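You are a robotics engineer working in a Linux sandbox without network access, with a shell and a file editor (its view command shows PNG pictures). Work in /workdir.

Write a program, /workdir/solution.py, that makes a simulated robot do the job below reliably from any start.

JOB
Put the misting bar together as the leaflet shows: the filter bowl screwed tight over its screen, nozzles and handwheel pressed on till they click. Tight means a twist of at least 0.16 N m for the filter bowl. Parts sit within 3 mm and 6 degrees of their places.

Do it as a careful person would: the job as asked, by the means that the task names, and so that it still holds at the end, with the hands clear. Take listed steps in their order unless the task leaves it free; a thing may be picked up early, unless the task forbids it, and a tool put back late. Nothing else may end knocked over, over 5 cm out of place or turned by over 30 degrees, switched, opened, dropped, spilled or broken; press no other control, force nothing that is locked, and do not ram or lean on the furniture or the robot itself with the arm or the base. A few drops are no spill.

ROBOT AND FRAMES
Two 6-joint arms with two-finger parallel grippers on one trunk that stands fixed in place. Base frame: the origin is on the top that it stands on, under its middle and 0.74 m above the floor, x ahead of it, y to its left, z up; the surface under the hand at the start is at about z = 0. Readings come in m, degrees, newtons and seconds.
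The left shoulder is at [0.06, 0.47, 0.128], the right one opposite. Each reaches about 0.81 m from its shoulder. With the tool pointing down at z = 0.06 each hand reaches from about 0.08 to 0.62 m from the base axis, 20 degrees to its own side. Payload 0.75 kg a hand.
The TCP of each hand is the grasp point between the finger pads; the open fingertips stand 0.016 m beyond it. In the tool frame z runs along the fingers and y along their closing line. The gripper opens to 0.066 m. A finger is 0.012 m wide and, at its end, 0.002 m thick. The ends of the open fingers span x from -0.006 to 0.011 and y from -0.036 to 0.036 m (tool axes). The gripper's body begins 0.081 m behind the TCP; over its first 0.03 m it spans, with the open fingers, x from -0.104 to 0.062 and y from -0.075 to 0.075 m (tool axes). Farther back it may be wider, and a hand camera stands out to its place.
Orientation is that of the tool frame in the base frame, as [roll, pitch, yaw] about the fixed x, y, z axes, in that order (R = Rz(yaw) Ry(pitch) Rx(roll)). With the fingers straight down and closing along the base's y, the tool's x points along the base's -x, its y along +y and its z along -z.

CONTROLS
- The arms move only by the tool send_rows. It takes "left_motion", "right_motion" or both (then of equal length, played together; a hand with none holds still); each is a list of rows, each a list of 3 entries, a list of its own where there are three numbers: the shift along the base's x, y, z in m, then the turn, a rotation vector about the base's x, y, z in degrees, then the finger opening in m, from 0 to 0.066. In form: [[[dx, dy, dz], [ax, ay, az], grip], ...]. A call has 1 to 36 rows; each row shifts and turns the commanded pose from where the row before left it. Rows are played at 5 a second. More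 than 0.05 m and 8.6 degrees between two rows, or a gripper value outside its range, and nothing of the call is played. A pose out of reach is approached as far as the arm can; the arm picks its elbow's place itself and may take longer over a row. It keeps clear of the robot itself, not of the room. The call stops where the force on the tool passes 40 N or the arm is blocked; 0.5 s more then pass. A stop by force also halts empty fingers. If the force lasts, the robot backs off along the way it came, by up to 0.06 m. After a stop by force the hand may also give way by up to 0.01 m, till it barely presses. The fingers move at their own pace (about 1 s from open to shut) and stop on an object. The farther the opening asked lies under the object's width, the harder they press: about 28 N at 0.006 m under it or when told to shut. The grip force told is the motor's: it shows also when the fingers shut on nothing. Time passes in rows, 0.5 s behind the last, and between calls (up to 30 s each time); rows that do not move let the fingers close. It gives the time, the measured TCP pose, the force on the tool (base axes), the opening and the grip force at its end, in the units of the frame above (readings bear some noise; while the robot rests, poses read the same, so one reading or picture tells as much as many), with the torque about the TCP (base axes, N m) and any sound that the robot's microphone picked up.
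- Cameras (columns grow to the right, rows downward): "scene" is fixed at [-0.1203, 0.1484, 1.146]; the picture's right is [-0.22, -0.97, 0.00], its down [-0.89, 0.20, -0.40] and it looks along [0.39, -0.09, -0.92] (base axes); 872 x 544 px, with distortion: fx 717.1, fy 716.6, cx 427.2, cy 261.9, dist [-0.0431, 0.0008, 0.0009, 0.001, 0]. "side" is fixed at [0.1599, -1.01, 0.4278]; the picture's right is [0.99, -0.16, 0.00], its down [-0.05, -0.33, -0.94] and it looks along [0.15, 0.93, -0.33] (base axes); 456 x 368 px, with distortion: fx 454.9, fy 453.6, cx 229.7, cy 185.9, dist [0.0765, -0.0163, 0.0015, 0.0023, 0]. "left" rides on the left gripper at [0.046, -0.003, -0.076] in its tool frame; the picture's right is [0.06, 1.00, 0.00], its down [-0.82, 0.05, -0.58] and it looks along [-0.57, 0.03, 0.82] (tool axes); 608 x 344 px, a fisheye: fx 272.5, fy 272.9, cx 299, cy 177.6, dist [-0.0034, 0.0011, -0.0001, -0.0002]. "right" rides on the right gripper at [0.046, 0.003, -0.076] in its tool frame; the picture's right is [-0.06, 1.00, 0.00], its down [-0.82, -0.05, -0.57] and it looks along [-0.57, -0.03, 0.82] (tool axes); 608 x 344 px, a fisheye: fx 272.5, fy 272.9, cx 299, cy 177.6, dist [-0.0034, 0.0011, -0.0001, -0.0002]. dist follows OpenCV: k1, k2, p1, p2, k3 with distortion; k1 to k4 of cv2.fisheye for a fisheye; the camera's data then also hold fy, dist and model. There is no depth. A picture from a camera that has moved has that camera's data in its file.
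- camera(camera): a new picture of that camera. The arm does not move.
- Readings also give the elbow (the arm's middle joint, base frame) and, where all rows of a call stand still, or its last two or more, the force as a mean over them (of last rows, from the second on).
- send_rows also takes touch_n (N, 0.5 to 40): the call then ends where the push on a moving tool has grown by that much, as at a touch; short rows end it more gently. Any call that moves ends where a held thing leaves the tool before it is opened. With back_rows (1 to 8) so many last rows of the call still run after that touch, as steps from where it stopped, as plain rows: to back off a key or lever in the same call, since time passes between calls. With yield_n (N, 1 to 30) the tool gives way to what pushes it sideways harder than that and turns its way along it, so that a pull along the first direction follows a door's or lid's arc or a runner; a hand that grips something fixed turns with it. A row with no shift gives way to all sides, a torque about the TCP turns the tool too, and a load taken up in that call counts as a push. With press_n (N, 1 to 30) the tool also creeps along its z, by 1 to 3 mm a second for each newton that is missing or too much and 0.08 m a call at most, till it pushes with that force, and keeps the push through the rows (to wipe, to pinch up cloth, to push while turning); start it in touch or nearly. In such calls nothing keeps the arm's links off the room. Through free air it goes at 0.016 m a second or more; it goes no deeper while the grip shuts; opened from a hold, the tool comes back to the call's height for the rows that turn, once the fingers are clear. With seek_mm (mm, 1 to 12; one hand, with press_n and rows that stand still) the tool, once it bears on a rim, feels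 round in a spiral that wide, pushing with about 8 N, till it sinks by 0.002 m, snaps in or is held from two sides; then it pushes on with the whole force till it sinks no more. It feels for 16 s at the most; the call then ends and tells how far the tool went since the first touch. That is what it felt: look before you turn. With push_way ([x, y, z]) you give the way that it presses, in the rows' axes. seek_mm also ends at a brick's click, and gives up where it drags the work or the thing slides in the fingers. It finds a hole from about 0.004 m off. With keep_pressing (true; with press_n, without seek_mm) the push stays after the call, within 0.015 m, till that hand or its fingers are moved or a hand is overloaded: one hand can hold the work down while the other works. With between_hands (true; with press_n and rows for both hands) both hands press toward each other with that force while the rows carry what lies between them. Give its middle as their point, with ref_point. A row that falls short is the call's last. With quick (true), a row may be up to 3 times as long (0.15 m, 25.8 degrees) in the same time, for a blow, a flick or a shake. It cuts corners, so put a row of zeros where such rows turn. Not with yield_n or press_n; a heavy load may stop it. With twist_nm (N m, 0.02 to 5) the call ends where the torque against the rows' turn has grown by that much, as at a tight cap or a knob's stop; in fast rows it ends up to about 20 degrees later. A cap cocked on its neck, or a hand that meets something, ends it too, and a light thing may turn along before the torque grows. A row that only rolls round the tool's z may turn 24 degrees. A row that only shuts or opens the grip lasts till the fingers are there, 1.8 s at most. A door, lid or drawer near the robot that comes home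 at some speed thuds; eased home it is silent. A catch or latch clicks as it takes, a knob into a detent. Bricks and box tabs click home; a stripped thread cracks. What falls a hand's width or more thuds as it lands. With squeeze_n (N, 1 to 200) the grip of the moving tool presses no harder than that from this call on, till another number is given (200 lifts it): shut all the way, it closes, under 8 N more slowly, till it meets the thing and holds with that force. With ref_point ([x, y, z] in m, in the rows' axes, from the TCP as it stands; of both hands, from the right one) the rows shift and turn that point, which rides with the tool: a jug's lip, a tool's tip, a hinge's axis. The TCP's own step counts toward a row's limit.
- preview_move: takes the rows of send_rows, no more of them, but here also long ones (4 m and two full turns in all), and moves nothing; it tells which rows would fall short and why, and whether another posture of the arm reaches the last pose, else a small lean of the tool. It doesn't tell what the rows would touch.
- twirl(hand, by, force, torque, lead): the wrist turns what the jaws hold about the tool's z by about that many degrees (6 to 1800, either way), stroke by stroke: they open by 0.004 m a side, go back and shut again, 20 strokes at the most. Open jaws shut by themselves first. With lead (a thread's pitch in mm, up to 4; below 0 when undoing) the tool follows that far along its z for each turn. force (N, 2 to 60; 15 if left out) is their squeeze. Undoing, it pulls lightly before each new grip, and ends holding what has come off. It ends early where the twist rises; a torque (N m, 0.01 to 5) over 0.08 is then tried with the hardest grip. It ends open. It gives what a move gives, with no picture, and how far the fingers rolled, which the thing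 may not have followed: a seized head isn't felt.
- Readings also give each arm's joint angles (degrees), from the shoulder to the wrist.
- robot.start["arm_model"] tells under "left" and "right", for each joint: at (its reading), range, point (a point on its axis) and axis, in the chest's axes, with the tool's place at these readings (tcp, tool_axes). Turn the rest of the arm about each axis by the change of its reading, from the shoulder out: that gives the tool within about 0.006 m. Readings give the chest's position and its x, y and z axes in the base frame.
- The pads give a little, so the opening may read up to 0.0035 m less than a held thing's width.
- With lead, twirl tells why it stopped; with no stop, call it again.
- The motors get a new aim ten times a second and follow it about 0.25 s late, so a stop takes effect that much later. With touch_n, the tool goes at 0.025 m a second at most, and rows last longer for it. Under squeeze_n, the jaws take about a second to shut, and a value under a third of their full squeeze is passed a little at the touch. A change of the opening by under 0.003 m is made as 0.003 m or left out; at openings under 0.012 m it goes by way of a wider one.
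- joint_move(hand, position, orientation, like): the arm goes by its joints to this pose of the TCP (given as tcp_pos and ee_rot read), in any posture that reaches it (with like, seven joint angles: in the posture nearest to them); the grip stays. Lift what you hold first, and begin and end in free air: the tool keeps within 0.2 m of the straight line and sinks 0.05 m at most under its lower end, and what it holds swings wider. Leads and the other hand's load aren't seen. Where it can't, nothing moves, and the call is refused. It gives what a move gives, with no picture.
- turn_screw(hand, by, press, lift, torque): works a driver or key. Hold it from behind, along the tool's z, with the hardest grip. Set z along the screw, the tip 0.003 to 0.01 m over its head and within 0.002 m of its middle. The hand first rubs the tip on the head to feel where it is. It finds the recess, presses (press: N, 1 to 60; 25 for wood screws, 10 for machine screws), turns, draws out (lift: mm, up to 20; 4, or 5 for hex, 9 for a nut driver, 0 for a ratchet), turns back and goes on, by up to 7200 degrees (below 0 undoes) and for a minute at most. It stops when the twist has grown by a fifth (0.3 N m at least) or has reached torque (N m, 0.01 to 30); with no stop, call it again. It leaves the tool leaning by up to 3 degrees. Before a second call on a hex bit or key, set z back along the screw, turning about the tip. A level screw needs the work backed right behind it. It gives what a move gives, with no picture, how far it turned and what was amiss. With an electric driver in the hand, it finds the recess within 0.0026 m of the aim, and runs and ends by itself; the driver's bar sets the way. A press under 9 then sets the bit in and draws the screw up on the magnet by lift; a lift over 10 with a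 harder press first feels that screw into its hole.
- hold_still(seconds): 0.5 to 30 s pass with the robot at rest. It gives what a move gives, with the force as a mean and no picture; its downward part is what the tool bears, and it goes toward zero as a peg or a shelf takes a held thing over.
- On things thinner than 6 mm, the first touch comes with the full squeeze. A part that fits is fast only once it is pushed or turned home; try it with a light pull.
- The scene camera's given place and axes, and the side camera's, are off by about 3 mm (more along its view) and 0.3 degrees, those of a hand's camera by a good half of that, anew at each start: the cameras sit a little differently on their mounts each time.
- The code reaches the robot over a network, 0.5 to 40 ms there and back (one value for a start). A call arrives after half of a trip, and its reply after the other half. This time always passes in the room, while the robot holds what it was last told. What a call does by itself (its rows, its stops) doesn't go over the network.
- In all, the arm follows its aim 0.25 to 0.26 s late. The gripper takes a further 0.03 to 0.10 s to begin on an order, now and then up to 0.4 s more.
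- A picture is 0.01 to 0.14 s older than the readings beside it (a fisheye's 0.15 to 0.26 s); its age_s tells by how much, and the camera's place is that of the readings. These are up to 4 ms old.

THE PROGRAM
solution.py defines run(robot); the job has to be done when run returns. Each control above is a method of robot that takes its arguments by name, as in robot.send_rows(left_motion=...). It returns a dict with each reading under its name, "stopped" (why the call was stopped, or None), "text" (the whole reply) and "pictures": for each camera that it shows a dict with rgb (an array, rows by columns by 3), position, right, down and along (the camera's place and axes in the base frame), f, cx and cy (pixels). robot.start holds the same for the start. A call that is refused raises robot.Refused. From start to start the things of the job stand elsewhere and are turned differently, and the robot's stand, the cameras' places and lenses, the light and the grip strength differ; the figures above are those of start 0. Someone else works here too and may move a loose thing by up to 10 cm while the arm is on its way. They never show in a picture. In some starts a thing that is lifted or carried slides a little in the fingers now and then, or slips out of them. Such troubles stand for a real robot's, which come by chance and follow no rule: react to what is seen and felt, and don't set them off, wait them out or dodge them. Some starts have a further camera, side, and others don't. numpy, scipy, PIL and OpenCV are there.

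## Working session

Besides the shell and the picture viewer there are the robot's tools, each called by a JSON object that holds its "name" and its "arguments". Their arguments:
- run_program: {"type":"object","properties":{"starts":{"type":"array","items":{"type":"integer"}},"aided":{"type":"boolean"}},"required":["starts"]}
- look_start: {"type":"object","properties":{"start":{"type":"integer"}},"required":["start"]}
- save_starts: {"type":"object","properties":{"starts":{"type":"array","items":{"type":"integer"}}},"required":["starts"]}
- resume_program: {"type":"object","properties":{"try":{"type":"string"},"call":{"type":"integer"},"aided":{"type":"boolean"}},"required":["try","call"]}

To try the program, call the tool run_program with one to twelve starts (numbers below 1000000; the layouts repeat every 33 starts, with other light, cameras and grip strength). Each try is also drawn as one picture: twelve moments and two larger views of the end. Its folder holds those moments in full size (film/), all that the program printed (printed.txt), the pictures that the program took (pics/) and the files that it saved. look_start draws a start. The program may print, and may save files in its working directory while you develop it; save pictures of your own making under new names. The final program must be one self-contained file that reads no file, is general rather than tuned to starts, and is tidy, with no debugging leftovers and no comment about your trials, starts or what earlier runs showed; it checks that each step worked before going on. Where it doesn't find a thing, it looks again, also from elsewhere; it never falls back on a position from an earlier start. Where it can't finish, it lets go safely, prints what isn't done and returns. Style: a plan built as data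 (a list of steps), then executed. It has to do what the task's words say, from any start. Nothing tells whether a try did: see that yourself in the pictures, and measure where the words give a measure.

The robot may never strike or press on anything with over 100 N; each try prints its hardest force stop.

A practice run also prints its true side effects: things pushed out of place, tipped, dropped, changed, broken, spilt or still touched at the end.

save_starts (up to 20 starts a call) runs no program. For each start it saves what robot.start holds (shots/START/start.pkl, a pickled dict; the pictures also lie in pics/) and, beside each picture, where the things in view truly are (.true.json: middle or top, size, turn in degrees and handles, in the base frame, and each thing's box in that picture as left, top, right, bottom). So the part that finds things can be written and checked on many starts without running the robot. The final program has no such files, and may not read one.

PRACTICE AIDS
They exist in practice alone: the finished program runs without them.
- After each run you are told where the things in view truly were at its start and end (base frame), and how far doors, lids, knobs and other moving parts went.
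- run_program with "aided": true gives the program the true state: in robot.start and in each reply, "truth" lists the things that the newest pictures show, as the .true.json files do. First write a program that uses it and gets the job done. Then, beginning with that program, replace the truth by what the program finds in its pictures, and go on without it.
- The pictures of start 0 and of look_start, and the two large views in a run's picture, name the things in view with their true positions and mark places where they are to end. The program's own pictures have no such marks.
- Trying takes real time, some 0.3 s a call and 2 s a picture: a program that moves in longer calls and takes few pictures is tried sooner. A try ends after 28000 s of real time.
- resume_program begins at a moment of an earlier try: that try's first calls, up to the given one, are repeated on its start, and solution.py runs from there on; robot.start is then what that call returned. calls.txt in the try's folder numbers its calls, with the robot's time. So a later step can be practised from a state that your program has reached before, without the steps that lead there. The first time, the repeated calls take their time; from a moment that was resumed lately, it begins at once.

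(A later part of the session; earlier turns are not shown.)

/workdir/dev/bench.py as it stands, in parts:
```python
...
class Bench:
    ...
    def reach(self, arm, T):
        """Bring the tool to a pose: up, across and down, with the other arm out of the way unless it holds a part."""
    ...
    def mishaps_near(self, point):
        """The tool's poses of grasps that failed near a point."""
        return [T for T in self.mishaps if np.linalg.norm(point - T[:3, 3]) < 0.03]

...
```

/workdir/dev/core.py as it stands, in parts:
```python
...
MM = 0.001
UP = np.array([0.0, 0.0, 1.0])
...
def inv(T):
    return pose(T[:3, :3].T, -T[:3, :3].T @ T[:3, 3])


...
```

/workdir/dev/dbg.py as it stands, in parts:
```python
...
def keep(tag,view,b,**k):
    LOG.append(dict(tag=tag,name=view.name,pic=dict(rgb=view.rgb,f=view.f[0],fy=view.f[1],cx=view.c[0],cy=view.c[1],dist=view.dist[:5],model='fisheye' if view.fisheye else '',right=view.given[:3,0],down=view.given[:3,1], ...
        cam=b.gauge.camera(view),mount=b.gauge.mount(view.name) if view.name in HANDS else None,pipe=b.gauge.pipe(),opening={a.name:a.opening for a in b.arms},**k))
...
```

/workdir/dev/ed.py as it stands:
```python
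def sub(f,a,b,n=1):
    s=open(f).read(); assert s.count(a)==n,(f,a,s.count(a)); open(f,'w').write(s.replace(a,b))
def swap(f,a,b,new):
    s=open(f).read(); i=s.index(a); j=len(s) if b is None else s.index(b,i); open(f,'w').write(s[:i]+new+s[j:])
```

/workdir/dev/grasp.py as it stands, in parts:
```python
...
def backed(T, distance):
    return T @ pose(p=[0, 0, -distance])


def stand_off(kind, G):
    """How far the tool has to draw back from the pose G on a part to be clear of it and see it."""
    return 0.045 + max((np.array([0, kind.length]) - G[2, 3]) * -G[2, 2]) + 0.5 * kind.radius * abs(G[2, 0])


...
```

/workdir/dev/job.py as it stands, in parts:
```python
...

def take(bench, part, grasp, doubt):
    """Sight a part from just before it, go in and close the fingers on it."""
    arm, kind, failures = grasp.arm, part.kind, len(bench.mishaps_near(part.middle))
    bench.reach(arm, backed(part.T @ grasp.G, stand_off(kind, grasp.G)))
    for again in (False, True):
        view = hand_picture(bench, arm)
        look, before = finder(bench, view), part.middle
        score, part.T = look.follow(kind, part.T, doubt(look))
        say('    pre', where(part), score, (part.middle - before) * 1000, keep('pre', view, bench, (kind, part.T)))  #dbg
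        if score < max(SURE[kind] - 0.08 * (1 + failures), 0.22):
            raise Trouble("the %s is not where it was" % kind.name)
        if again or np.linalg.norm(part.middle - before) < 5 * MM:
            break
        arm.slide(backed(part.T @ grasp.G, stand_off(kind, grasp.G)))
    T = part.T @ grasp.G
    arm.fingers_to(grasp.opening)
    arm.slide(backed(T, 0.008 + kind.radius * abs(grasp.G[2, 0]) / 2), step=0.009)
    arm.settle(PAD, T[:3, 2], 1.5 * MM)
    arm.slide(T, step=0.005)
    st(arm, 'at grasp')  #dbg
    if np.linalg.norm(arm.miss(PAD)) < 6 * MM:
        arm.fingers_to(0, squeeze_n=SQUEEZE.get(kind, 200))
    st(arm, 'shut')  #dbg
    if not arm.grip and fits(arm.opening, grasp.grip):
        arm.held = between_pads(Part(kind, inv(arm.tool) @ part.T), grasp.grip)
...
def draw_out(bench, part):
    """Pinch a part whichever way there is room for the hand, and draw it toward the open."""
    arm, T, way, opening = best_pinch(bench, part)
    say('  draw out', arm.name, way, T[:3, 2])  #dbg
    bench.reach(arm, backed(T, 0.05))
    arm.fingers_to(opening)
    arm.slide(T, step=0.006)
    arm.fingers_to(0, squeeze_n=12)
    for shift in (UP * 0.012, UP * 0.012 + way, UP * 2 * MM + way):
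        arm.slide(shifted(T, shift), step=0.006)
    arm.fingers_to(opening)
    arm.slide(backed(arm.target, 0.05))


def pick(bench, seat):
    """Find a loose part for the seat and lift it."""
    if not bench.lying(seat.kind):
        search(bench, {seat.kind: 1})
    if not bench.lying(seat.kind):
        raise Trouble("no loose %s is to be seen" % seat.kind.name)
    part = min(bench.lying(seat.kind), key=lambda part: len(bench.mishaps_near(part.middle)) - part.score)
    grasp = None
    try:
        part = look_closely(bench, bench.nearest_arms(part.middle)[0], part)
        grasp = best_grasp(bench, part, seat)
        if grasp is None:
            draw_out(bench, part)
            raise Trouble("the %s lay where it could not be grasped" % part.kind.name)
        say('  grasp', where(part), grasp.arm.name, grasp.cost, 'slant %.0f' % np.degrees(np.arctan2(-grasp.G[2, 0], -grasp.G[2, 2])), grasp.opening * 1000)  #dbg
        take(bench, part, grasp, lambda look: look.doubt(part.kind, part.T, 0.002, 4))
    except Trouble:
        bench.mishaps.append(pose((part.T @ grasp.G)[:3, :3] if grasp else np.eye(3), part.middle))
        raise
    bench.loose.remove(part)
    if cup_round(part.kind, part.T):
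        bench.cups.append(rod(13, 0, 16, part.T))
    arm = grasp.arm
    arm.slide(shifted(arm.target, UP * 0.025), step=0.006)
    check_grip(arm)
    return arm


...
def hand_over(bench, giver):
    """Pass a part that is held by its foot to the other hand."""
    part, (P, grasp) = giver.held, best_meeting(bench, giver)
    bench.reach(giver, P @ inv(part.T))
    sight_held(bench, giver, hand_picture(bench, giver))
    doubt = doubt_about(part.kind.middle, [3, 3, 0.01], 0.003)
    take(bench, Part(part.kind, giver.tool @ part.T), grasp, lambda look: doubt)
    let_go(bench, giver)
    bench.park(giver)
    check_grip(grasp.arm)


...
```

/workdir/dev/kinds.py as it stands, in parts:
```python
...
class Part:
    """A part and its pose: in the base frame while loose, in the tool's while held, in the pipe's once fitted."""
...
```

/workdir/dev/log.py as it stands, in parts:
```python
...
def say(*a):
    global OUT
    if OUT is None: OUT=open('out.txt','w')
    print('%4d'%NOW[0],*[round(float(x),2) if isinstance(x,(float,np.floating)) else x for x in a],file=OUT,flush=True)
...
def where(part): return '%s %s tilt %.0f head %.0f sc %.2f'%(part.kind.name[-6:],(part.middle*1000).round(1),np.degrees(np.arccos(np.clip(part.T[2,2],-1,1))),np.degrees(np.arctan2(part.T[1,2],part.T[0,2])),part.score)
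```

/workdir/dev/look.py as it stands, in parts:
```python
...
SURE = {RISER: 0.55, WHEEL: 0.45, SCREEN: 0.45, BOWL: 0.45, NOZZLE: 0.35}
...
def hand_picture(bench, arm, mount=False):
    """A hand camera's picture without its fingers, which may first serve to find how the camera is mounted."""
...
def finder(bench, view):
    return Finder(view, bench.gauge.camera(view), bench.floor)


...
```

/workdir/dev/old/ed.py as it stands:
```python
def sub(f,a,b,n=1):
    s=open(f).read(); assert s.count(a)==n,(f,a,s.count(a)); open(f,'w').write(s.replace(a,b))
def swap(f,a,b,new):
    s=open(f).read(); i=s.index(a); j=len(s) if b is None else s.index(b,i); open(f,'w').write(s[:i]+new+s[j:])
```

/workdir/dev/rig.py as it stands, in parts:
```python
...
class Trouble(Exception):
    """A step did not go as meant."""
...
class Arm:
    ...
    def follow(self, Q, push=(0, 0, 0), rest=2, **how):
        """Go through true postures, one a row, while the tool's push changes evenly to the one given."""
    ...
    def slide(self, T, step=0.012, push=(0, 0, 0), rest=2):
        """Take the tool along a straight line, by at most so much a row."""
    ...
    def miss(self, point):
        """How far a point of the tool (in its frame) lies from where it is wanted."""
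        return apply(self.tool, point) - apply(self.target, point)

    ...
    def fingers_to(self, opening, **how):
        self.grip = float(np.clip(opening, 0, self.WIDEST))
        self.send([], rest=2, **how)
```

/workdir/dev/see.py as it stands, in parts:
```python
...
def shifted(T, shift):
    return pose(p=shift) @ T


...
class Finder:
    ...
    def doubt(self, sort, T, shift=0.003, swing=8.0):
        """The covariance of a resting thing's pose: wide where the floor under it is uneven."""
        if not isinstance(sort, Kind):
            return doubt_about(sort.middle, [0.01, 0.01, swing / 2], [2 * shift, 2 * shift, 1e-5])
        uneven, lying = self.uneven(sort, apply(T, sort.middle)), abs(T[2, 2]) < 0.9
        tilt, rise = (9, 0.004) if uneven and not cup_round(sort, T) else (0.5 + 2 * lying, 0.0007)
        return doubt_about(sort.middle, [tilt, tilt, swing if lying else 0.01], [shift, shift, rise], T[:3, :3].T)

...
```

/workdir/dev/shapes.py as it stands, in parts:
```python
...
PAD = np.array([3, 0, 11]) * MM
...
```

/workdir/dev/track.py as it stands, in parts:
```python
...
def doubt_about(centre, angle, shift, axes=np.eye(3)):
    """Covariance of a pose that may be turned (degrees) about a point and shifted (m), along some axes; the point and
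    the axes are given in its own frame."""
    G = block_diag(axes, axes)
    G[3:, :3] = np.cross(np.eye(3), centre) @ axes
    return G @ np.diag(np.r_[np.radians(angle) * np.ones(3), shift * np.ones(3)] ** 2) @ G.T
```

```bash
cd /workdir/dev && sed -i '/self.growth = growth  #dbg/d' bench.py && python3 - <<'EOF'
from ed import *
swap('job.py','def take(bench, part, grasp, doubt):','    arm.fingers_to(grasp.opening)\n    arm.slide(backed(T, 0.008','''def approach(bench, arm, part, G, doubt=None):
    """Stop just before the tool's pose G on a part and sight the part from there. Gives that pose in the base frame."""
    kind, failures = part.kind, len(bench.mishaps_near(part.middle))
    bench.reach(arm, backed(part.T @ G, stand_off(kind, G)))
    for again in (False, True):
        view = hand_picture(bench, arm)
        look, before = finder(bench, view), part.middle
        score, part.T = look.follow(kind, part.T, look.doubt(kind, part.T, 0.002, 4) if doubt is None else doubt)
        say('    pre', where(part), score, (part.middle - before) * 1000, keep('pre', view, bench, (kind, part.T)))  #dbg
        if score < max(SURE[kind] - 0.08 * (1 + failures), 0.22):
            raise Trouble("the %s is not where it was" % kind.name)
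        if again or np.linalg.norm(part.middle - before) < 5 * MM:
            return part.T @ G
        arm.slide(backed(part.T @ G, stand_off(kind, G)))


def take(bench, part, grasp, doubt=None):
    """Go in and close the fingers on a part."""
    arm, kind = grasp.arm, part.kind
    T = approach(bench, arm, part, grasp.G, doubt)
''')
swap('job.py','    bench.reach(arm, backed(T, 0.05))\n    arm.fingers_to(opening)','def pick(','''    T = approach(bench, arm, part, inv(part.T) @ T)
    arm.fingers_to(opening)
    arm.slide(T, step=0.006)
    if np.linalg.norm(arm.miss(PAD)) < 8 * MM:
        arm.fingers_to(0, squeeze_n=12)
        for shift in (UP * 0.012, UP * 0.012 + way, UP * 2 * MM + way):
            arm.slide(shifted(T, shift), step=0.006)
        arm.fingers_to(opening)
    arm.slide(backed(arm.target, 0.05))


''')
sub('job.py','take(bench, part, grasp, lambda look: look.doubt(part.kind, part.T, 0.002, 4))','take(bench, part, grasp)')
sub('job.py','''    doubt = doubt_about(part.kind.middle, [3, 3, 0.01], 0.003)
    take(bench, Part(part.kind, giver.tool @ part.T), grasp, lambda look: doubt)
''','''    take(bench, Part(part.kind, giver.tool @ part.T), grasp, doubt_about(part.kind.middle, [3, 3, 0.01], 0.003))
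''')
EOF
sed -n '/^def approach/,/^def draw_back/p' job.py; awk '$1>=535 && $1<=600' ../runs/028_start98/out.txt | cut -c1-140; awk '$1>=180 && $1<=300' ../runs/028_start85/out.txt | grep -v "pipe " | cut -c1-140
```

```text
def approach(bench, arm, part, G, doubt=None):
    """Stop just before the tool's pose G on a part and sight the part from there. Gives that pose in the base frame."""
    kind, failures = part.kind, len(bench.mishaps_near(part.middle))
    bench.reach(arm, backed(part.T @ G, stand_off(kind, G)))
    for again in (False, True):
        view = hand_picture(bench, arm)
        look, before = finder(bench, view), part.middle
        score, part.T = look.follow(kind, part.T, look.doubt(kind, part.T, 0.002, 4) if doubt is None else doubt)
        say('    pre', where(part), score, (part.middle - before) * 1000, keep('pre', view, bench, (kind, part.T)))  #dbg
        if score < max(SURE[kind] - 0.08 * (1 + failures), 0.22):
            raise Trouble("the %s is not where it was" % kind.name)
        if again or np.linalg.norm(part.middle - before) < 5 * MM:
            return part.T @ G
        arm.slide(backed(part.T @ G, stand_off(kind, G)))


def take(bench, part, grasp, doubt=None):
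    """Go in and close the fingers on a part."""
    arm, kind = grasp.arm, part.kind
    T = approach(bench, arm, part, grasp.G, doubt)
    arm.fingers_to(grasp.opening)
    arm.slide(backed(T, 0.008 + kind.radius * abs(grasp.G[2, 0]) / 2), step=0.009)
    arm.settle(PAD, T[:3, 2], 1.5 * MM)
    arm.slide(T, step=0.005)
    st(arm, 'at grasp')  #dbg
    if np.linalg.norm(arm.miss(PAD)) < 6 * MM:
        arm.fingers_to(0, squeeze_n=SQUEEZE.get(kind, 200))
    st(arm, 'shut')  #dbg
    if not arm.grip and fits(arm.opening, grasp.grip):
        arm.held = between_pads(Part(kind, inv(arm.tool) @ part.T), grasp.grip)
        if mark_held(bench, arm) or failures > 1:
            return
    arm.held = None
    arm.fingers_to(grasp.opening)
    arm.slide(backed(T, stand_off(kind, grasp.G)))
    raise Trouble("the fingers did not get round the %s as they should" % kind.name)


def between_pads(part, grip):
    """The pads have set the part midway between them, and its axis parallel or square to them."""
    middle, axis = apply(part.T, UP * grip.height * MM), part.T[:3, 2]
    R = turn(np.cross(axis, unit(axis * ([0, 1, 0] if grip.by_ends else [1, 0, 1])))) @ part.T[:3, :3]
    part.T, part.grip = pose(R, middle * [1, 0, 1] - R[:, 2] * grip.height * MM), grip
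    return part


def draw_out(bench, part):
    """Pinch a part whichever way there is room for the hand, and draw it toward the open."""
    arm, T, way, opening = best_pinch(bench, part)
    say('  draw out', arm.name, way, T[:3, 2])  #dbg
    T = approach(bench, arm, part, inv(part.T) @ T)
    arm.fingers_to(opening)
    arm.slide(T, step=0.006)
    if np.linalg.norm(arm.miss(PAD)) < 8 * MM:
        arm.fingers_to(0, squeeze_n=12)
        for shift in (UP * 0.012, UP * 0.012 + way, UP * 2 * MM + way):
            arm.slide(shifted(T, shift), step=0.006)
        arm.fingers_to(opening)
    arm.slide(backed(arm.target, 0.05))


def pick(bench, seat):
    """Find a loose part for the seat and lift it."""
    if not bench.lying(seat.kind):
        search(bench, {seat.kind: 1})
    if not bench.lying(seat.kind):
        raise Trouble("no loose %s is to be seen" % seat.kind.name)
    part = min(bench.lying(seat.kind), key=lambda part: len(bench.mishaps_near(part.middle)) - part.score)
    grasp = None
    try:
        part = look_closely(bench, bench.nearest_arms(part.middle)[0], part)
        grasp = best_grasp(bench, part, seat)
        if grasp is None:
            draw_out(bench, part)
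            raise Trouble("the %s lay where it could not be grasped" % part.kind.name)
        say('  grasp', where(part), grasp.arm.name, grasp.cost, 'slant %.0f' % np.degrees(np.arctan2(-grasp.G[2, 0], -grasp.G[2, 2])), grasp.opening * 1000)  #dbg
        take(bench, part, grasp)
    except Trouble:
        bench.mishaps.append(pose((part.T @ grasp.G)[:3, :3] if grasp else np.eye(3), part.middle))
        raise
    bench.loose.remove(part)
    if cup_round(part.kind, part.T):
        bench.cups.append(rod(13, 0, 16, part.T))
    arm = grasp.arm
    arm.slide(shifted(arm.target, UP * 0.025), step=0.006)
    check_grip(arm)
    return arm


def draw_back(bench, arm, grip, distance):
 542     held 273 0.58 0.61 [-0.42 -0.38  0.08]  #58
 542     pipe right 0.79 228 [ 0.09  0.07  0.02 -0.46  0.62  0.12] #59
 544     lined up miss [-0.09  0.36 -1.02] F [0.3  0.33 0.74] open 10.6 33.2
 545       push 0 h 20.77 side [0.23 0.94] [0.  0.7 1.2] open 10.6
 546       push 0 h 19.38 side [0.53 0.8 ] [0.5 0.6 5.7] open 10.6
 548       push 7.0 h 19.01 side [0.74 0.92] [ 0.1 -0.8 10.2] open 10.6
 549       push 14.0 h 18.16 side [0.74 1.09] [ 0.2  0.1 10.9] open 10.6
 550       push 21.0 h 14.95 side [0.68 0.82] [ 1.2 -0.2 18.2] open 10.6
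 551       push 21.0 h 11.7 side [0.9  0.75] [ 0.8 -0.3 17.6] open 10.6
 552       push 21.0 h 8.86 side [0.53 0.97] [ 1.2  0.5 18.1] open 10.6
 554       push 26.0 h 1.33 side [0.66 0.41] [ 1.4  2.7 16.7] open 10.6
 555       push 26.0 h -1.47 side [0.69 0.71] [-0.1  0.1 24.2] open 10.6
 556       push 30.8 h -4.18 side [0.56 0.56] [ 0.3  0.3 26.2] open 10.6
 557       push 33.6 h -6.58 side [0.54 0.57] [-0.8 -0.6 37.3] open 10.6
 563     far right 2 False [0.56 2.53 8.6 ]
 565     pipe right 0.72 482 [ 0.06  0.06  0.02 -0.06  0.26  0.07] #60
 565     seat riser 3 0.85 [-0.02  0.54 -0.    0.03 -0.04  5.94] #61
 570     pipe right 0.82 341 [-0.05  0.12  0.07 -0.72  0.46  0.45] #62
 570     seat riser 3 0.85 [-0.1   0.21 -0.   -0.08 -0.18  0.42] #63
 570 STEP push riser 4 into its socket 0 (real 704 s)
 573     standing 0.84 1.0
 573   stock right #64
 573       riser [ 384.5 -233.7   53.4] tilt 0 head -63 sc 0.92
 573       nozzle [ 526.1 -253.     9.6] tilt 90 head -31 sc 0.88
 573   grasp riser [ 384.5 -233.7   53.4] tilt 0 head -63 sc 0.92 right 0.27 slant -0 29.6
 578     pre riser [ 383.3 -233.8   53.4] tilt 0 head 172 sc 0.92 0.7 [-1.27 -0.15  0.04] #65
 584     at grasp miss [ 1.06 -0.25  0.21] F [0.4  0.23 0.81] open 30.1 0.1
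 585     shut miss [ 0.76  0.24 -0.95] F [0.75 0.25 1.35] open 10.6 32.8
 585     ref True 0.33 [-0.12 -0.68  0.01 -0.16  0.09 -0.17] #66
 587   seating right 0.24
 594     held 254 0.65 0.7 [-0.39 -0.49  0.15]  #67
 594     pipe right 0.81 288 [ 0.08  0.01 -0.07 -0.33  0.55 -0.16] #68
 595     lined up miss [-0.01 -0.02 -0.57] F [0.17 0.03 0.79] open 10.6 33.0
 597       push 0 h 20.98 side [0.31 0.08] [ 0.7 -1.1  1.7] open 10.6
 598       push 0 h 19.91 side [ 0.36 -0.46] [-0.9 -1.8  7. ] open 10.6
 599       push 7.0 h 19.91 side [ 0.36 -0.46] [-0.9 -3.2 10. ] open 10.6
 182     at grasp miss [ 1.44 -0.02 -0.98] F [-1.54 -1.77 -0.5 ] open 66.0 0.1
 183     shut miss [ 1.16  0.41 -0.76] F [-1.5  -2.68  0.02] open 38.1 29.0
 183     ref True 0.5 [-0.12  0.04 -0.01 -0.04 -0.1  -0.29] #22
 193   seating right inf
 193   set down dwheel [140.    0.   13.5] tilt 0 head 0 sc 1.00
 202     held 435 0.21 0.79 [-18.96  -2.31   1.85] SLID #23
 230     standing 0.93 1.0
 230   stock left #24
 230       dwheel [135.9 -10.6  15. ] tilt 0 head -9 sc 1.01
 230   grasp dwheel [135.9 -10.6  15. ] tilt 0 head -9 sc 1.01 left 0.27 slant -0 57.0
 247     pre dwheel [136.  -10.8  15. ] tilt 0 head -12 sc 1.01 0.0 [ 0.05 -0.15  0.  ] #25
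 247 TROUBLE the handwheel is not where it was 
 247 STEP press the handwheel on 2 (real 309 s)
 255   stock scene #27
 255       dwheel [163.4  55.9  13.6] tilt 0 head -171 sc 0.96
 255       riser [ 432.6 -390.9   53. ] tilt 0 head -64 sc 0.92
 255       riser [ 432.5 -339.    53. ] tilt 0 head -141 sc 0.90
 255       riser [ 432.5 -235.3   53. ] tilt 0 head -135 sc 0.89
 255       nozzle [ 552.8 -350.3    9.8] tilt 90 head -79 sc 0.88
 255       riser [ 432.4 -287.1   53.1] tilt 0 head 33 sc 0.87
 255       nozzle [431.8 -74.1   9.9] tilt 91 head 89 sc 0.85
 255       nozzle [ 517.2 -342.     9.9] tilt 89 head -40 sc 0.85
 255       nozzle [ 491.8 -232.    14.9] tilt 83 head 168 sc 0.84
 255       r bowl [415.1 366.3  39.3] tilt 0 head -138 sc 0.80
 255       screen [415.7 271.2  37.1] tilt 0 head 94 sc 0.77
 272     standing 0.92 1.0
 272   stock left #28
 272       dwheel [162.8  56.8  15.1] tilt 0 head 68 sc 1.00
 272   grasp dwheel [162.8  56.8  15.1] tilt 0 head 68 sc 1.00 left 0.26 slant -0 57.0
 284     pre dwheel [163.1  55.8  15. ] tilt 0 head 23 sc 1.00 0.86 [ 0.27 -0.94 -0.14] #29
 289     at grasp miss [-0.32 -1.48 -0.51] F [ 0.16 -0.68  0.85] open 57.0 0.0
 290     shut miss [-0.93 -0.98 -2.03] F [ 0.43 -0.64  2.29] open 38.1 29.0
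 290     ref True 0.73 [ 0.31 -0.36  0.02  0.36  0.14  0.06] #30
 292   seating left 0.22
 298     held 439 0.85 0.87 [-0.68 -0.3   0.49]  #31
```

```bash
cd /workdir/dev && ls && wc -l *.py | tail -40 && cat job.py
```

```text
Gpipe.pkl
Gpipe2.pkl
T0.pkl
a.png
aid.py
b.png
b.sh
base.py
bench.py
c.png
core.py
crops.py
d.png
dbg.py
drop.py
e.py
e1.py
e2.py
e3.py
e4.py
e5.py
e6.py
e7.py
ed.py
final.py
fing0.py
fing1.py
force.py
fr.py
geo0.py
grasp.py
held.pkl
items.pkl
job.py
kin.py
kin0.py
kinds.py
left.png
log.py
look.py
m0.py
marks.py
mk.sh
o0.txt
o1.txt
off.py
old
out.txt
p0.txt
p1.txt
parts1.py
pipe1.py
pipe2.py
q.py
r.txt
r22.txt
r4_022.pkl
r4_024.pkl
rig.py
right.png
see.py
sh.py
shapes.py
show.py
t3.py
t_bowl.py
t_c.py
t_held0.py
t_held1.py
t_lay.py
t_leaf.py
t_like.py
t_marks.py
t_marks2.py
t_noz.py
t_own.py
t_pinch.py
t_pinch2.py
t_plan.py
t_plan2.py
t_post.py
t_pre.py
t_ref.py
t_ref2.py
t_ref3.py
t_ref4.py
t_see.py
t_self.py
t_side.py
t_surv.py
t_v.py
t_wall.py
t_wall2.py
t_way.py
tools.py
track.py
tri.sh
truths.txt
w0.pkl
w1.pkl
w2.pkl
w3.pkl
w600.txt
w645.txt
world.py
wrap.py
   223 rig.py
   229 see.py
    22 sh.py
    47 shapes.py
    26 show.py
    10 t3.py
    16 t_bowl.py
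    10 t_c.py
    13 t_held0.py
    18 t_held1.py
     7 t_lay.py
     9 t_leaf.py
    11 t_like.py
    16 t_marks.py
    11 t_marks2.py
     9 t_noz.py
    10 t_own.py
     7 t_pinch.py
    13 t_pinch2.py
    14 t_plan.py
    23 t_plan2.py
    12 t_post.py
     9 t_pre.py
    19 t_ref.py
    19 t_ref2.py
    26 t_ref3.py
    16 t_ref4.py
    28 t_see.py
    12 t_self.py
    17 t_side.py
    12 t_surv.py
     8 t_v.py
    14 t_wall.py
    20 t_wall2.py
    34 t_way.py
    61 tools.py
   161 track.py
    98 world.py
     5 wrap.py
  3753 total
from grasp import *

SQUEEZE = {SCREEN: 15, BOWL: 20}  # newtons; the other parts bear the full grip
TIGHT = 0.28  # N m beyond the wrist's own friction


class Seat:
    """Where a part belongs, in the pipe's frame (mm). The part meets it so much higher (entry) and is sighted from
    higher still (hover). It is pushed down with up to so many newtons (force), or fewer while it is on the rim, and
    the fingers may then slide along it (give). It may stand on another seat's part (base)."""

    def __init__(self, name, kind, x, z, entry, hover, force, rim=15, give=1.5, clicks=False, base=None):
        self.name, self.kind, self.T, self.clicks, self.base = name, kind, at(x, 0, z), clicks, base
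        self.entry, self.hover, self.give, self.force, self.rim = entry * MM, hover * MM, give * MM, force, rim


WHEEL_SEAT = Seat("the handwheel", WHEEL, STEM, 66.5, 12, 38, 34, clicks=True)
SCREEN_SEAT = Seat("the filter screen", SCREEN, HEAD, 56.5, 11, 33, 9)
THREAD = Seat("the filter bowl", BOWL, HEAD, 65, 10, 67, 4, give=5)
BOWL_SEAT = Seat("the tight filter bowl", BOWL, HEAD, 56.5, 12, 75, 0)
RISER_SEATS = [Seat("riser %d" % (i + 1), RISER, x, 47, 23, 42, 27, give=9) for i, x in enumerate(SOCKETS)]
NOZZLE_SEATS = [Seat("nozzle %d" % (i + 1), NOZZLE, x, 127, 10.5, 30, 34, rim=9, clicks=True, base=RISER_SEATS[i])
                for i, x in enumerate(SOCKETS)]


def seat_point(bench, seat):
    return apply(bench.gauge.pipe() @ seat.T, seat.kind.middle)


def fits(opening, grip):
    return abs(opening / MM - grip.width + 1) < 4


def check_grip(arm):
    if not fits(arm.opening, arm.held.grip):
        raise Trouble("the %s has slipped" % arm.held.kind.name)


def approach(bench, arm, part, G, doubt=None):
    """Stop just before the tool's pose G on a part and sight the part from there. Gives that pose in the base frame."""
    kind, failures = part.kind, len(bench.mishaps_near(part.middle))
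    bench.reach(arm, backed(part.T @ G, stand_off(kind, G)))
    for again in (False, True):
        view = hand_picture(bench, arm)
        look, before = finder(bench, view), part.middle
        score, part.T = look.follow(kind, part.T, look.doubt(kind, part.T, 0.002, 4) if doubt is None else doubt)
        say('    pre', where(part), score, (part.middle - before) * 1000, keep('pre', view, bench, (kind, part.T)))  #dbg
        if score < max(SURE[kind] - 0.08 * (1 + failures), 0.22):
            raise Trouble("the %s is not where it was" % kind.name)
        if again or np.linalg.norm(part.middle - before) < 5 * MM:
            return part.T @ G
        arm.slide(backed(part.T @ G, stand_off(kind, G)))


def take(bench, part, grasp, doubt=None):
    """Go in and close the fingers on a part."""
    arm, kind = grasp.arm, part.kind
    T = approach(bench, arm, part, grasp.G, doubt)
    arm.fingers_to(grasp.opening)
    arm.slide(backed(T, 0.008 + kind.radius * abs(grasp.G[2, 0]) / 2), step=0.009)
    arm.settle(PAD, T[:3, 2], 1.5 * MM)
    arm.slide(T, step=0.005)
    st(arm, 'at grasp')  #dbg
    if np.linalg.norm(arm.miss(PAD)) < 6 * MM:
        arm.fingers_to(0, squeeze_n=SQUEEZE.get(kind, 200))
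    st(arm, 'shut')  #dbg
    if not arm.grip and fits(arm.opening, grasp.grip):
        arm.held = between_pads(Part(kind, inv(arm.tool) @ part.T), grasp.grip)
        if mark_held(bench, arm) or failures > 1:
            return
    arm.held = None
    arm.fingers_to(grasp.opening)
    arm.slide(backed(T, stand_off(kind, grasp.G)))
    raise Trouble("the fingers did not get round the %s as they should" % kind.name)


def between_pads(part, grip):
    """The pads have set the part midway between them, and its axis parallel or square to them."""
    middle, axis = apply(part.T, UP * grip.height * MM), part.T[:3, 2]
    R = turn(np.cross(axis, unit(axis * ([0, 1, 0] if grip.by_ends else [1, 0, 1])))) @ part.T[:3, :3]
    part.T, part.grip = pose(R, middle * [1, 0, 1] - R[:, 2] * grip.height * MM), grip
    return part


def draw_out(bench, part):
    """Pinch a part whichever way there is room for the hand, and draw it toward the open."""
    arm, T, way, opening = best_pinch(bench, part)
    say('  draw out', arm.name, way, T[:3, 2])  #dbg
    T = approach(bench, arm, part, inv(part.T) @ T)
    arm.fingers_to(opening)
    arm.slide(T, step=0.006)
    if np.linalg.norm(arm.miss(PAD)) < 8 * MM:
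        arm.fingers_to(0, squeeze_n=12)
        for shift in (UP * 0.012, UP * 0.012 + way, UP * 2 * MM + way):
            arm.slide(shifted(T, shift), step=0.006)
        arm.fingers_to(opening)
    arm.slide(backed(arm.target, 0.05))


def pick(bench, seat):
    """Find a loose part for the seat and lift it."""
    if not bench.lying(seat.kind):
        search(bench, {seat.kind: 1})
    if not bench.lying(seat.kind):
        raise Trouble("no loose %s is to be seen" % seat.kind.name)
    part = min(bench.lying(seat.kind), key=lambda part: len(bench.mishaps_near(part.middle)) - part.score)
    grasp = None
    try:
        part = look_closely(bench, bench.nearest_arms(part.middle)[0], part)
        grasp = best_grasp(bench, part, seat)
        if grasp is None:
            draw_out(bench, part)
            raise Trouble("the %s lay where it could not be grasped" % part.kind.name)
        say('  grasp', where(part), grasp.arm.name, grasp.cost, 'slant %.0f' % np.degrees(np.arctan2(-grasp.G[2, 0], -grasp.G[2, 2])), grasp.opening * 1000)  #dbg
        take(bench, part, grasp)
    except Trouble:
        bench.mishaps.append(pose((part.T @ grasp.G)[:3, :3] if grasp else np.eye(3), part.middle))
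        raise
    bench.loose.remove(part)
    if cup_round(part.kind, part.T):
        bench.cups.append(rod(13, 0, 16, part.T))
    arm = grasp.arm
    arm.slide(shifted(arm.target, UP * 0.025), step=0.006)
    check_grip(arm)
    return arm


def draw_back(bench, arm, grip, distance):
    """Open the fingers from a grip and draw them back along their length, as far as the arm can."""
    arm.held = None
    arm.fingers_to(let_go_width(grip))
    for T in (backed(arm.target, share * distance) for share in (1, 0.7, 0.4)):
        if arm.chain.inverse(T)[1][0] > 0:
            arm.slide(T, step=0.009)
            break
    bench.spread(arm)


def let_go(bench, arm):
    draw_back(bench, arm, arm.held.grip, stand_off(arm.held.kind, inv(arm.held.T)))


def set_down(bench, arm, owner):
    """Put the held part where the owner can take it."""
    part, rest = arm.held, best_rest(bench, arm, owner)
    say('  set down', where(Part(part.kind, rest)))  #dbg
    bench.reach(arm, shifted(rest, UP * 0.035) @ inv(part.T))
    sight_held(bench, arm, hand_picture(bench, arm))
    arm.slide(shifted(rest, UP * 0.011) @ inv(part.T))
    arm.settle(apply(part.T, part.kind.middle), near=1.5 * MM)
    for height in (7, 3, -1):
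        if upward_force(arm) < 6:
            arm.slide(shifted(rest, UP * height * MM) @ inv(part.T), step=0.003)
    bench.loose.append(Part(part.kind, rest))
    let_go(bench, arm)


def hand_over(bench, giver):
    """Pass a part that is held by its foot to the other hand."""
    part, (P, grasp) = giver.held, best_meeting(bench, giver)
    bench.reach(giver, P @ inv(part.T))
    sight_held(bench, giver, hand_picture(bench, giver))
    take(bench, Part(part.kind, giver.tool @ part.T), grasp, doubt_about(part.kind.middle, [3, 3, 0.01], 0.003))
    let_go(bench, giver)
    bench.park(giver)
    check_grip(grasp.arm)


def fetch(bench, seat):
    """Get a part into a hand in such a way that it can be seated: that arm, and the part's pose on the seat."""
    for _ in range(5):
        arm = next((arm for arm in bench.arms if arm.held), None) or pick(bench, seat)
        G = inv(arm.held.T)
        cost = rate_seating(bench, arm, seat, arm.held.grip, G) + bench.rng.random(len(SPINS)) * 0.3 * bench.tries
        say('  seating', arm.name, cost.min())  #dbg
        if cost.min() < DETOUR + 1 + 0.3 * bench.tries and arm.held.score > 0:
            return arm, seat.T @ SPINS[cost.argmin()]
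        if min(arm.held.grip.slants) > 135 and arm.held.score > 0:
            hand_over(bench, arm)
        else:
            set_down(bench, arm, bench.nearest_arms(seat_point(bench, seat))[0])
    raise Trouble("no grasp lets %s be seated" % seat.name)


def line_up(bench, arm, seat, place):
    """Sight the part and the pipe from above the seat, and stop just over it. Gives the tool's pose when seated."""
    part = arm.held

    def seated():
        return bench.gauge.pipe() @ place @ inv(part.T)

    for _ in range(4):
        before, view = seated(), hand_picture(bench, arm)
        check_grip(arm)
        if not sight_held(bench, arm, view) and bench.tries < 4:
            part.score = 0
            raise Trouble("the %s has shifted in the fingers" % part.kind.name)
        check_pipe(bench, view)
        change = gap(before, seated())
        if np.linalg.norm(change[3:]) < 3 * MM and np.linalg.norm(change[:3]) < np.radians(4):
            break
        arm.slide(shifted(seated(), UP * seat.hover))
    arm.slide(shifted(seated(), UP * (seat.entry + 4 * MM)), step=0.006)
    arm.settle(part.T[:3, 3])
    st(arm, 'lined up')  #dbg
    return seated()


def upward_force(arm):
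    return arm.reply[arm.name + "_ft_force"][2]


def bear_down(arm, seat, T, point):
    """Push straight down toward the tool's pose T, ever harder, following the part as it sinks. Gives how high that
    point of the tool ended, and whether the part went home: with a click, or by bearing the full push down there."""
    def height():
        return (apply(arm.tool, point) - apply(T, point))[2]

    clicks, opening, push, aim, borne = arm.clicks, arm.opening, 0, seat.entry - 2.5 * MM, False
    try:
        while push < 52 and height() > -seat.give - 3 * MM:
            before = height()
            aim = min(aim, before - 3 * MM)
            arm.slide(shifted(T, UP * aim), step=0.004, push=-UP * push)
            force, stuck = upward_force(arm), before - height() < 0.8 * MM
            say('      push', push, 'h', height() * 1000, 'side', (apply(arm.tool, point) - apply(T, point))[:2] * 1000, np.array(arm.reply[arm.name + '_ft_force']), 'open', arm.opening * 1000)  #dbg
            borne = stuck and max(force, push - 12) > seat.force
            on_rim = stuck and force > seat.rim and height() > seat.entry - 0.5 * MM
            shifting = abs(arm.opening - opening) > 1.5 * MM or not stuck and force > 15 and height() < -seat.give
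            if borne or arm.held and (on_rim or shifting) or seat.clicks and arm.clicks > clicks:
                break
            if stuck or before - height() < 3 * MM and force > 5:
                push += np.clip(seat.force + 2 - force, 2 * stuck, 7 if force < 15 else 5)
    except Trouble:
        borne = True
    low, clicked = height(), seat.clicks and arm.clicks > clicks
    arm.slide(shifted(T, UP * low), step=0.02)
    return low, clicked or borne and -seat.give - 2 * MM < low < 2.5 * MM and not (seat.clicks and arm.held)


def stands_in(bench, arm, seat):
    """Whether the held part, however a push has made it slide in the fingers, is straight and well down its seat."""
    seen = seat.force < 12 or sight_held(bench, arm, hand_picture(bench, arm))
    offset = inv(bench.gauge.pipe() @ seat.T) @ arm.tool @ arm.held.T
    return seen and offset[2, 2] > 0.98 and -4 * MM < offset[2, 3] < seat.entry - 3 * MM


def comes_free(bench, arm, seat):
    """Lift the held part a little, and push it back if it turns out to be stuck or to take its base along."""
    T = arm.target
    for lift in (3, 6, 9, 12):
        arm.slide(shifted(T, UP * lift * MM))
        st(arm, 'lift %d' % lift)  #dbg
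        if upward_force(arm) < -7:
            break
    else:
        if seat.base is None:
            return True
        view = hand_picture(bench, arm)
        down, raised = (sight_seat(bench, view, seat.base, high) for high in (0, 12 * MM))
        if down[0] > raised[0] and down[1][2, 3] < 5 * MM:
            return True
    arm.slide(T, push=-UP * 12)
    arm.slide(T)
    return False


def insert(bench, seat, arm, place):
    """Bring the held part onto its seat, push it down and let go."""
    part = arm.held
    bench.reach(arm, shifted(bench.gauge.pipe() @ place @ inv(part.T), UP * seat.hover))
    for _ in range(3):
        T = line_up(bench, arm, seat, place)
        bench.begun.add(seat)
        try:
            height, home = bear_down(arm, seat, T, part.T[:3, 3])
            entered = home or height < seat.entry - 0.5 * MM
            stays = entered and (home or stands_in(bench, arm, seat) or not comes_free(bench, arm, seat))
        except Trouble:
            home, stays = False, True
        if stays:
            bench.fitted[seat] = Part(seat.kind, seat.T)
            if home:
                bench.home.add(seat)
            return let_go(bench, arm)
        arm.slide(shifted(T, UP * seat.hover), step=0.006)
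        if height < -seat.give - 3 * MM:
            break
    check_grip(arm)
    set_down(bench, arm, arm)
    raise Trouble("%s does not go onto its seat" % seat.name)


def press(bench, seat, high):
    """Press a part that stands so much too high home, with the fingertips on its top. Whether it went home."""
    kind, tip = seat.kind, np.array([3, 0, 16.3]) * MM
    opening, options = 0.019 * (kind is SCREEN), []
    for arm in bench.arms:
        for slant in (0, -15, -30):
            T = bench.gauge.pipe() @ seat.T @ SPINS @ hold(Grip(kind.length / MM, 0, (), 16.3), slant)
            obstacles = bench.obstacles(arm, seat, parked=True)
            cost = rate_poses(bench, arm, [T, shifted(T, UP * 0.06)], hand_balls(opening), obstacles)
            far = np.linalg.norm(T[0, :3, 3] - arm.chain.shoulder)
            options.append((cost.min() - slant / 15 + 2 * far, arm, inv(bench.gauge.pipe()) @ T[cost.argmin()]))
    cost, arm, place = min(options, key=lambda option: option[0])
    if not np.isfinite(cost):
        raise Trouble("%s cannot be reached" % seat.name)
    bench.reach(arm, shifted(bench.gauge.pipe() @ place, UP * 0.06))
    check_pipe(bench, hand_picture(bench, arm))
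    T = bench.gauge.pipe() @ place
    arm.fingers_to(opening, squeeze_n=10)
    arm.slide(shifted(T, UP * (max(high, 0) + 7 * MM)))
    arm.settle(tip)
    height, home = bear_down(arm, seat, T, tip)
    arm.slide(shifted(T, UP * 0.06))
    bench.spread(arm)
    return home and height > -4 * MM


def views_of(bench, point, distance):
    """Hand cameras' pictures of a point: from where a hand is if it is near, then aslant from several sides."""
    arms = [arm for arm in bench.nearest_arms(point) if not arm.held]
    for arm in arms:
        if np.linalg.norm(apply(inv(arm.tool), point) - UP * 0.09) < 0.06:
            yield hand_picture(bench, arm)
    for twist in (0, 45, -45):
        view = look_at(bench, arms, point, distance, twist=twist, lean=35)
        if view is not None:
            yield view


def height_on_seat(bench, view, seat):
    """How far a picture shows the seat's part to stand too high, or None if it does not show it there."""
    for share in (0.1, 0.7):
        score, offset = sight_seat(bench, view, seat, share * seat.entry)
        if score > 0.45 and offset[2, 2] > np.cos(np.radians(5)) and np.linalg.norm(offset[:2, 3]) < 3 * MM:
            return offset[2, 3]
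    return None


def is_home(bench, seat, high):
    """Whether a part that shows so much too high is home. One that clicks must also have been felt to go home."""
    if high is None:
        return False
    return seat is THREAD or high < 3 * MM and seat in bench.home or high < 1.5 * MM and not seat.clicks


def inspect(bench, seat):
    """How far the seat's part stands too high, or None if none is there. Unless it is home, a second view is taken."""
    heights = []
    for view in views_of(bench, seat_point(bench, seat), 0.06 + 0.5 * seat.kind.length):
        check_pipe(bench, view)
        heights += [high for high in [height_on_seat(bench, view, seat)] if high is not None]
        if len(heights) > 1 or heights and is_home(bench, seat, heights[0]):
            break
    return min(heights) if heights else None


def fit(bench, seat):
    """Put a part on its seat and home, going on from wherever an earlier attempt got to."""
    hands_free = not any(arm.held for arm in bench.arms)
    high = inspect(bench, seat) if seat in bench.begun and hands_free else None
    if high is None:
        bench.forget(seat)
        if seat.base and seat in bench.begun and hands_free:
            fit(bench, seat.base)
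        insert(bench, seat, *fetch(bench, seat))
        high = inspect(bench, seat)
    bench.fitted[seat] = Part(seat.kind, seat.T)
    if not is_home(bench, seat, high) and seat is not THREAD:
        if press(bench, seat, seat.entry if high is None else high):
            bench.home.add(seat)
        high = inspect(bench, seat)
    if not is_home(bench, seat, high):
        if high is None:
            bench.forget(seat)
        raise Trouble("%s is not home on its seat" % seat.name)


def twist(arm):
    """The torque that the tool meets against a turn about its z."""
    return -arm.tool[:3, 2] @ arm.reply[arm.name + "_ft_torque"]


def regrip(arm, T, roll, squeeze):
    """Open the fingers round the bowl, turn the wrist back to this angle and close them again. Gives the twist that
    is read while the wrist turns freely."""
    arm.fingers_to(0.055)
    arm.regain_aim()
    arm.slide(T @ about_z(gap(T, arm.target)[2]), rest=0)
    arm.roll(roll - 6 - np.degrees(arm.goal[5]) * arm.chain.sense, rest=0)
    arm.roll(6, 3)
    free = twist(arm)
    arm.settle(np.zeros(3), near=1.3 * MM)
    arm.fingers_to(0, squeeze_n=squeeze)
    st(arm, 'regrip %.2f' % free)  #dbg
    if not fits(arm.opening, BOWL.grips[0]):
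        raise Trouble("the fingers did not close on the filter bowl as they should")
    return free


def run_down(arm, T):
    """One light stroke; whether the bowl came to a stop in it."""
    regrip(arm, T, -135, 12)
    arm.slide(arm.target, push=-UP * 3, rest=0)
    try:
        arm.roll(270, twist_nm=0.1)
    except Trouble as stop:  #dbg
        say('     stop', stop, twist(arm), np.degrees(arm.q[5]))  #dbg
        return True  #dbg
    except Trouble:
        return True
    say('     stroke', twist(arm))  #dbg
    return False


def turn_tight(arm, T):
    """One slow stroke with the hardest grip; whether it made the bowl tight."""
    free, twists = regrip(arm, T, -45, 200), [0]
    arm.slide(arm.target, push=-UP * 6, rest=0)
    while len(twists) < 25 and np.mean(twists[-2:]) < TIGHT:
        arm.roll(4, 2)
        twists.append(twist(arm) - free)
    say('     turn', np.array(twists))  #dbg
    return np.mean(twists[-2:]) >= TIGHT


def tighten(bench):
    """Screw the bowl down till it stops, then turn it on till it is tight, and see that it is down on its seat."""
    bench.forget(BOWL_SEAT)
    if bench.tries and inspect(bench, BOWL_SEAT) is None:
        fit(bench, THREAD)
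    bench.fitted[THREAD] = Part(BOWL, THREAD.T)
    arm, G = bench.nearest_arms(seat_point(bench, THREAD))[0], hold(BOWL.grips[0], 0, aside=0)
    places = THREAD.T @ SPINS @ G
    place = places[np.abs(arm.chain.inverse(bench.gauge.pipe() @ places)[0][:, 5]).argmin()]
    bench.reach(arm, backed(bench.gauge.pipe() @ place, stand_off(BOWL, G)))
    check_pipe(bench, hand_picture(bench, arm))
    T = bench.gauge.pipe() @ place
    arm.slide(T, step=0.009)
    sunk = (shifted(T, -UP * min(2 * stroke, 8) * MM) for stroke in range(12))
    tight = any(run_down(arm, low) and turn_tight(arm, low) for low in sunk)
    arm.slide(arm.target, rest=0)
    draw_back(bench, arm, BOWL.grips[0], stand_off(BOWL, G))
    if not tight:
        raise Trouble("the filter bowl does not get tight")
    bench.fitted[BOWL_SEAT] = Part(BOWL, BOWL_SEAT.T)
    bench.home.add(BOWL_SEAT)
    del bench.fitted[THREAD]
    if not is_home(bench, BOWL_SEAT, inspect(bench, BOWL_SEAT)):
        raise Trouble("the filter bowl is not down on its seat")


def check_all(bench):
    """See from afar that the parts are still in their places, and attend to any that is in doubt."""
    view = overview(bench)
    for seat in [WHEEL_SEAT, BOWL_SEAT] + NOZZLE_SEATS:
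        high = height_on_seat(bench, view, seat)
        if high is None or high > 3 * MM:
            if seat is not BOWL_SEAT:
                fit(bench, seat)
            elif inspect(bench, seat) is None:
                raise Trouble("the filter bowl is no longer on its seat")


def clear_hands(bench):
    """Set down whatever is held and draw both arms back."""
    for arm in bench.arms:
        if arm.held:
            set_down(bench, arm, arm)
        bench.park(arm)


def recover(bench):
    """Free the fingers, see what they still hold and look over the table again."""
    for arm in bench.arms:
        if arm.held and arm.opening < 2.5 * MM:
            arm.held = None
        elif arm.held and not fits(arm.opening, arm.held.grip):
            arm.held.grip, arm.held.score = arm.held.kind.grips[0]._replace(width=arm.opening / MM + 1), 0
        if not arm.held and arm.grip < arm.opening - MM:
            arm.fingers_to(arm.opening + 0.012)
    survey(bench)


Step = namedtuple("Step", "title action arguments", defaults=[()])
PLAN = [Step("look over the table", survey),
        *[Step("learn the %s arm's errors" % name, calibrate, (name,)) for name in HANDS],
        Step("find the parts", search, (STOCK,)),
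        Step("press the handwheel on", fit, (WHEEL_SEAT,)),
        Step("put the screen into the filter head", fit, (SCREEN_SEAT,)),
        Step("put the bowl over the screen", fit, (THREAD,)),
        Step("screw the bowl tight", tighten),
        *[Step("push %s into its socket" % seat.name, fit, (seat,)) for seat in RISER_SEATS],
        *[Step("press %s on" % seat.name, fit, (seat,)) for seat in NOZZLE_SEATS],
        Step("check the finished bar", check_all),
        Step("draw the hands back", clear_hands)]


def carry_out(bench, step, attempts=10):
    """Try a step till it has worked; otherwise give the last trouble."""
    for bench.tries in range(attempts):
        say('STEP', step.title, bench.tries, '(real %d s)' % (time.time() - T0))  #dbg
        try:
            if bench.tries:
                recover(bench)
            step.action(bench, *step.arguments)
            return None
        except (Trouble, ValueError) as trouble:
            say('TROUBLE', trouble, '' if isinstance(trouble, Trouble) else traceback.format_exc())  #dbg
            reason = str(trouble)
    return reason


def run(robot):
    bench = Bench(robot)
    for i, step in enumerate(PLAN):
        reason = carry_out(bench, step)
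        if reason:
            carry_out(bench, Step("let go", clear_hands), 3)
            print("Stopped: %s. Not done: %s." % (reason, "; ".join(left.title for left in PLAN[i:])))
            return
    print("The misting bar is put together.")
```

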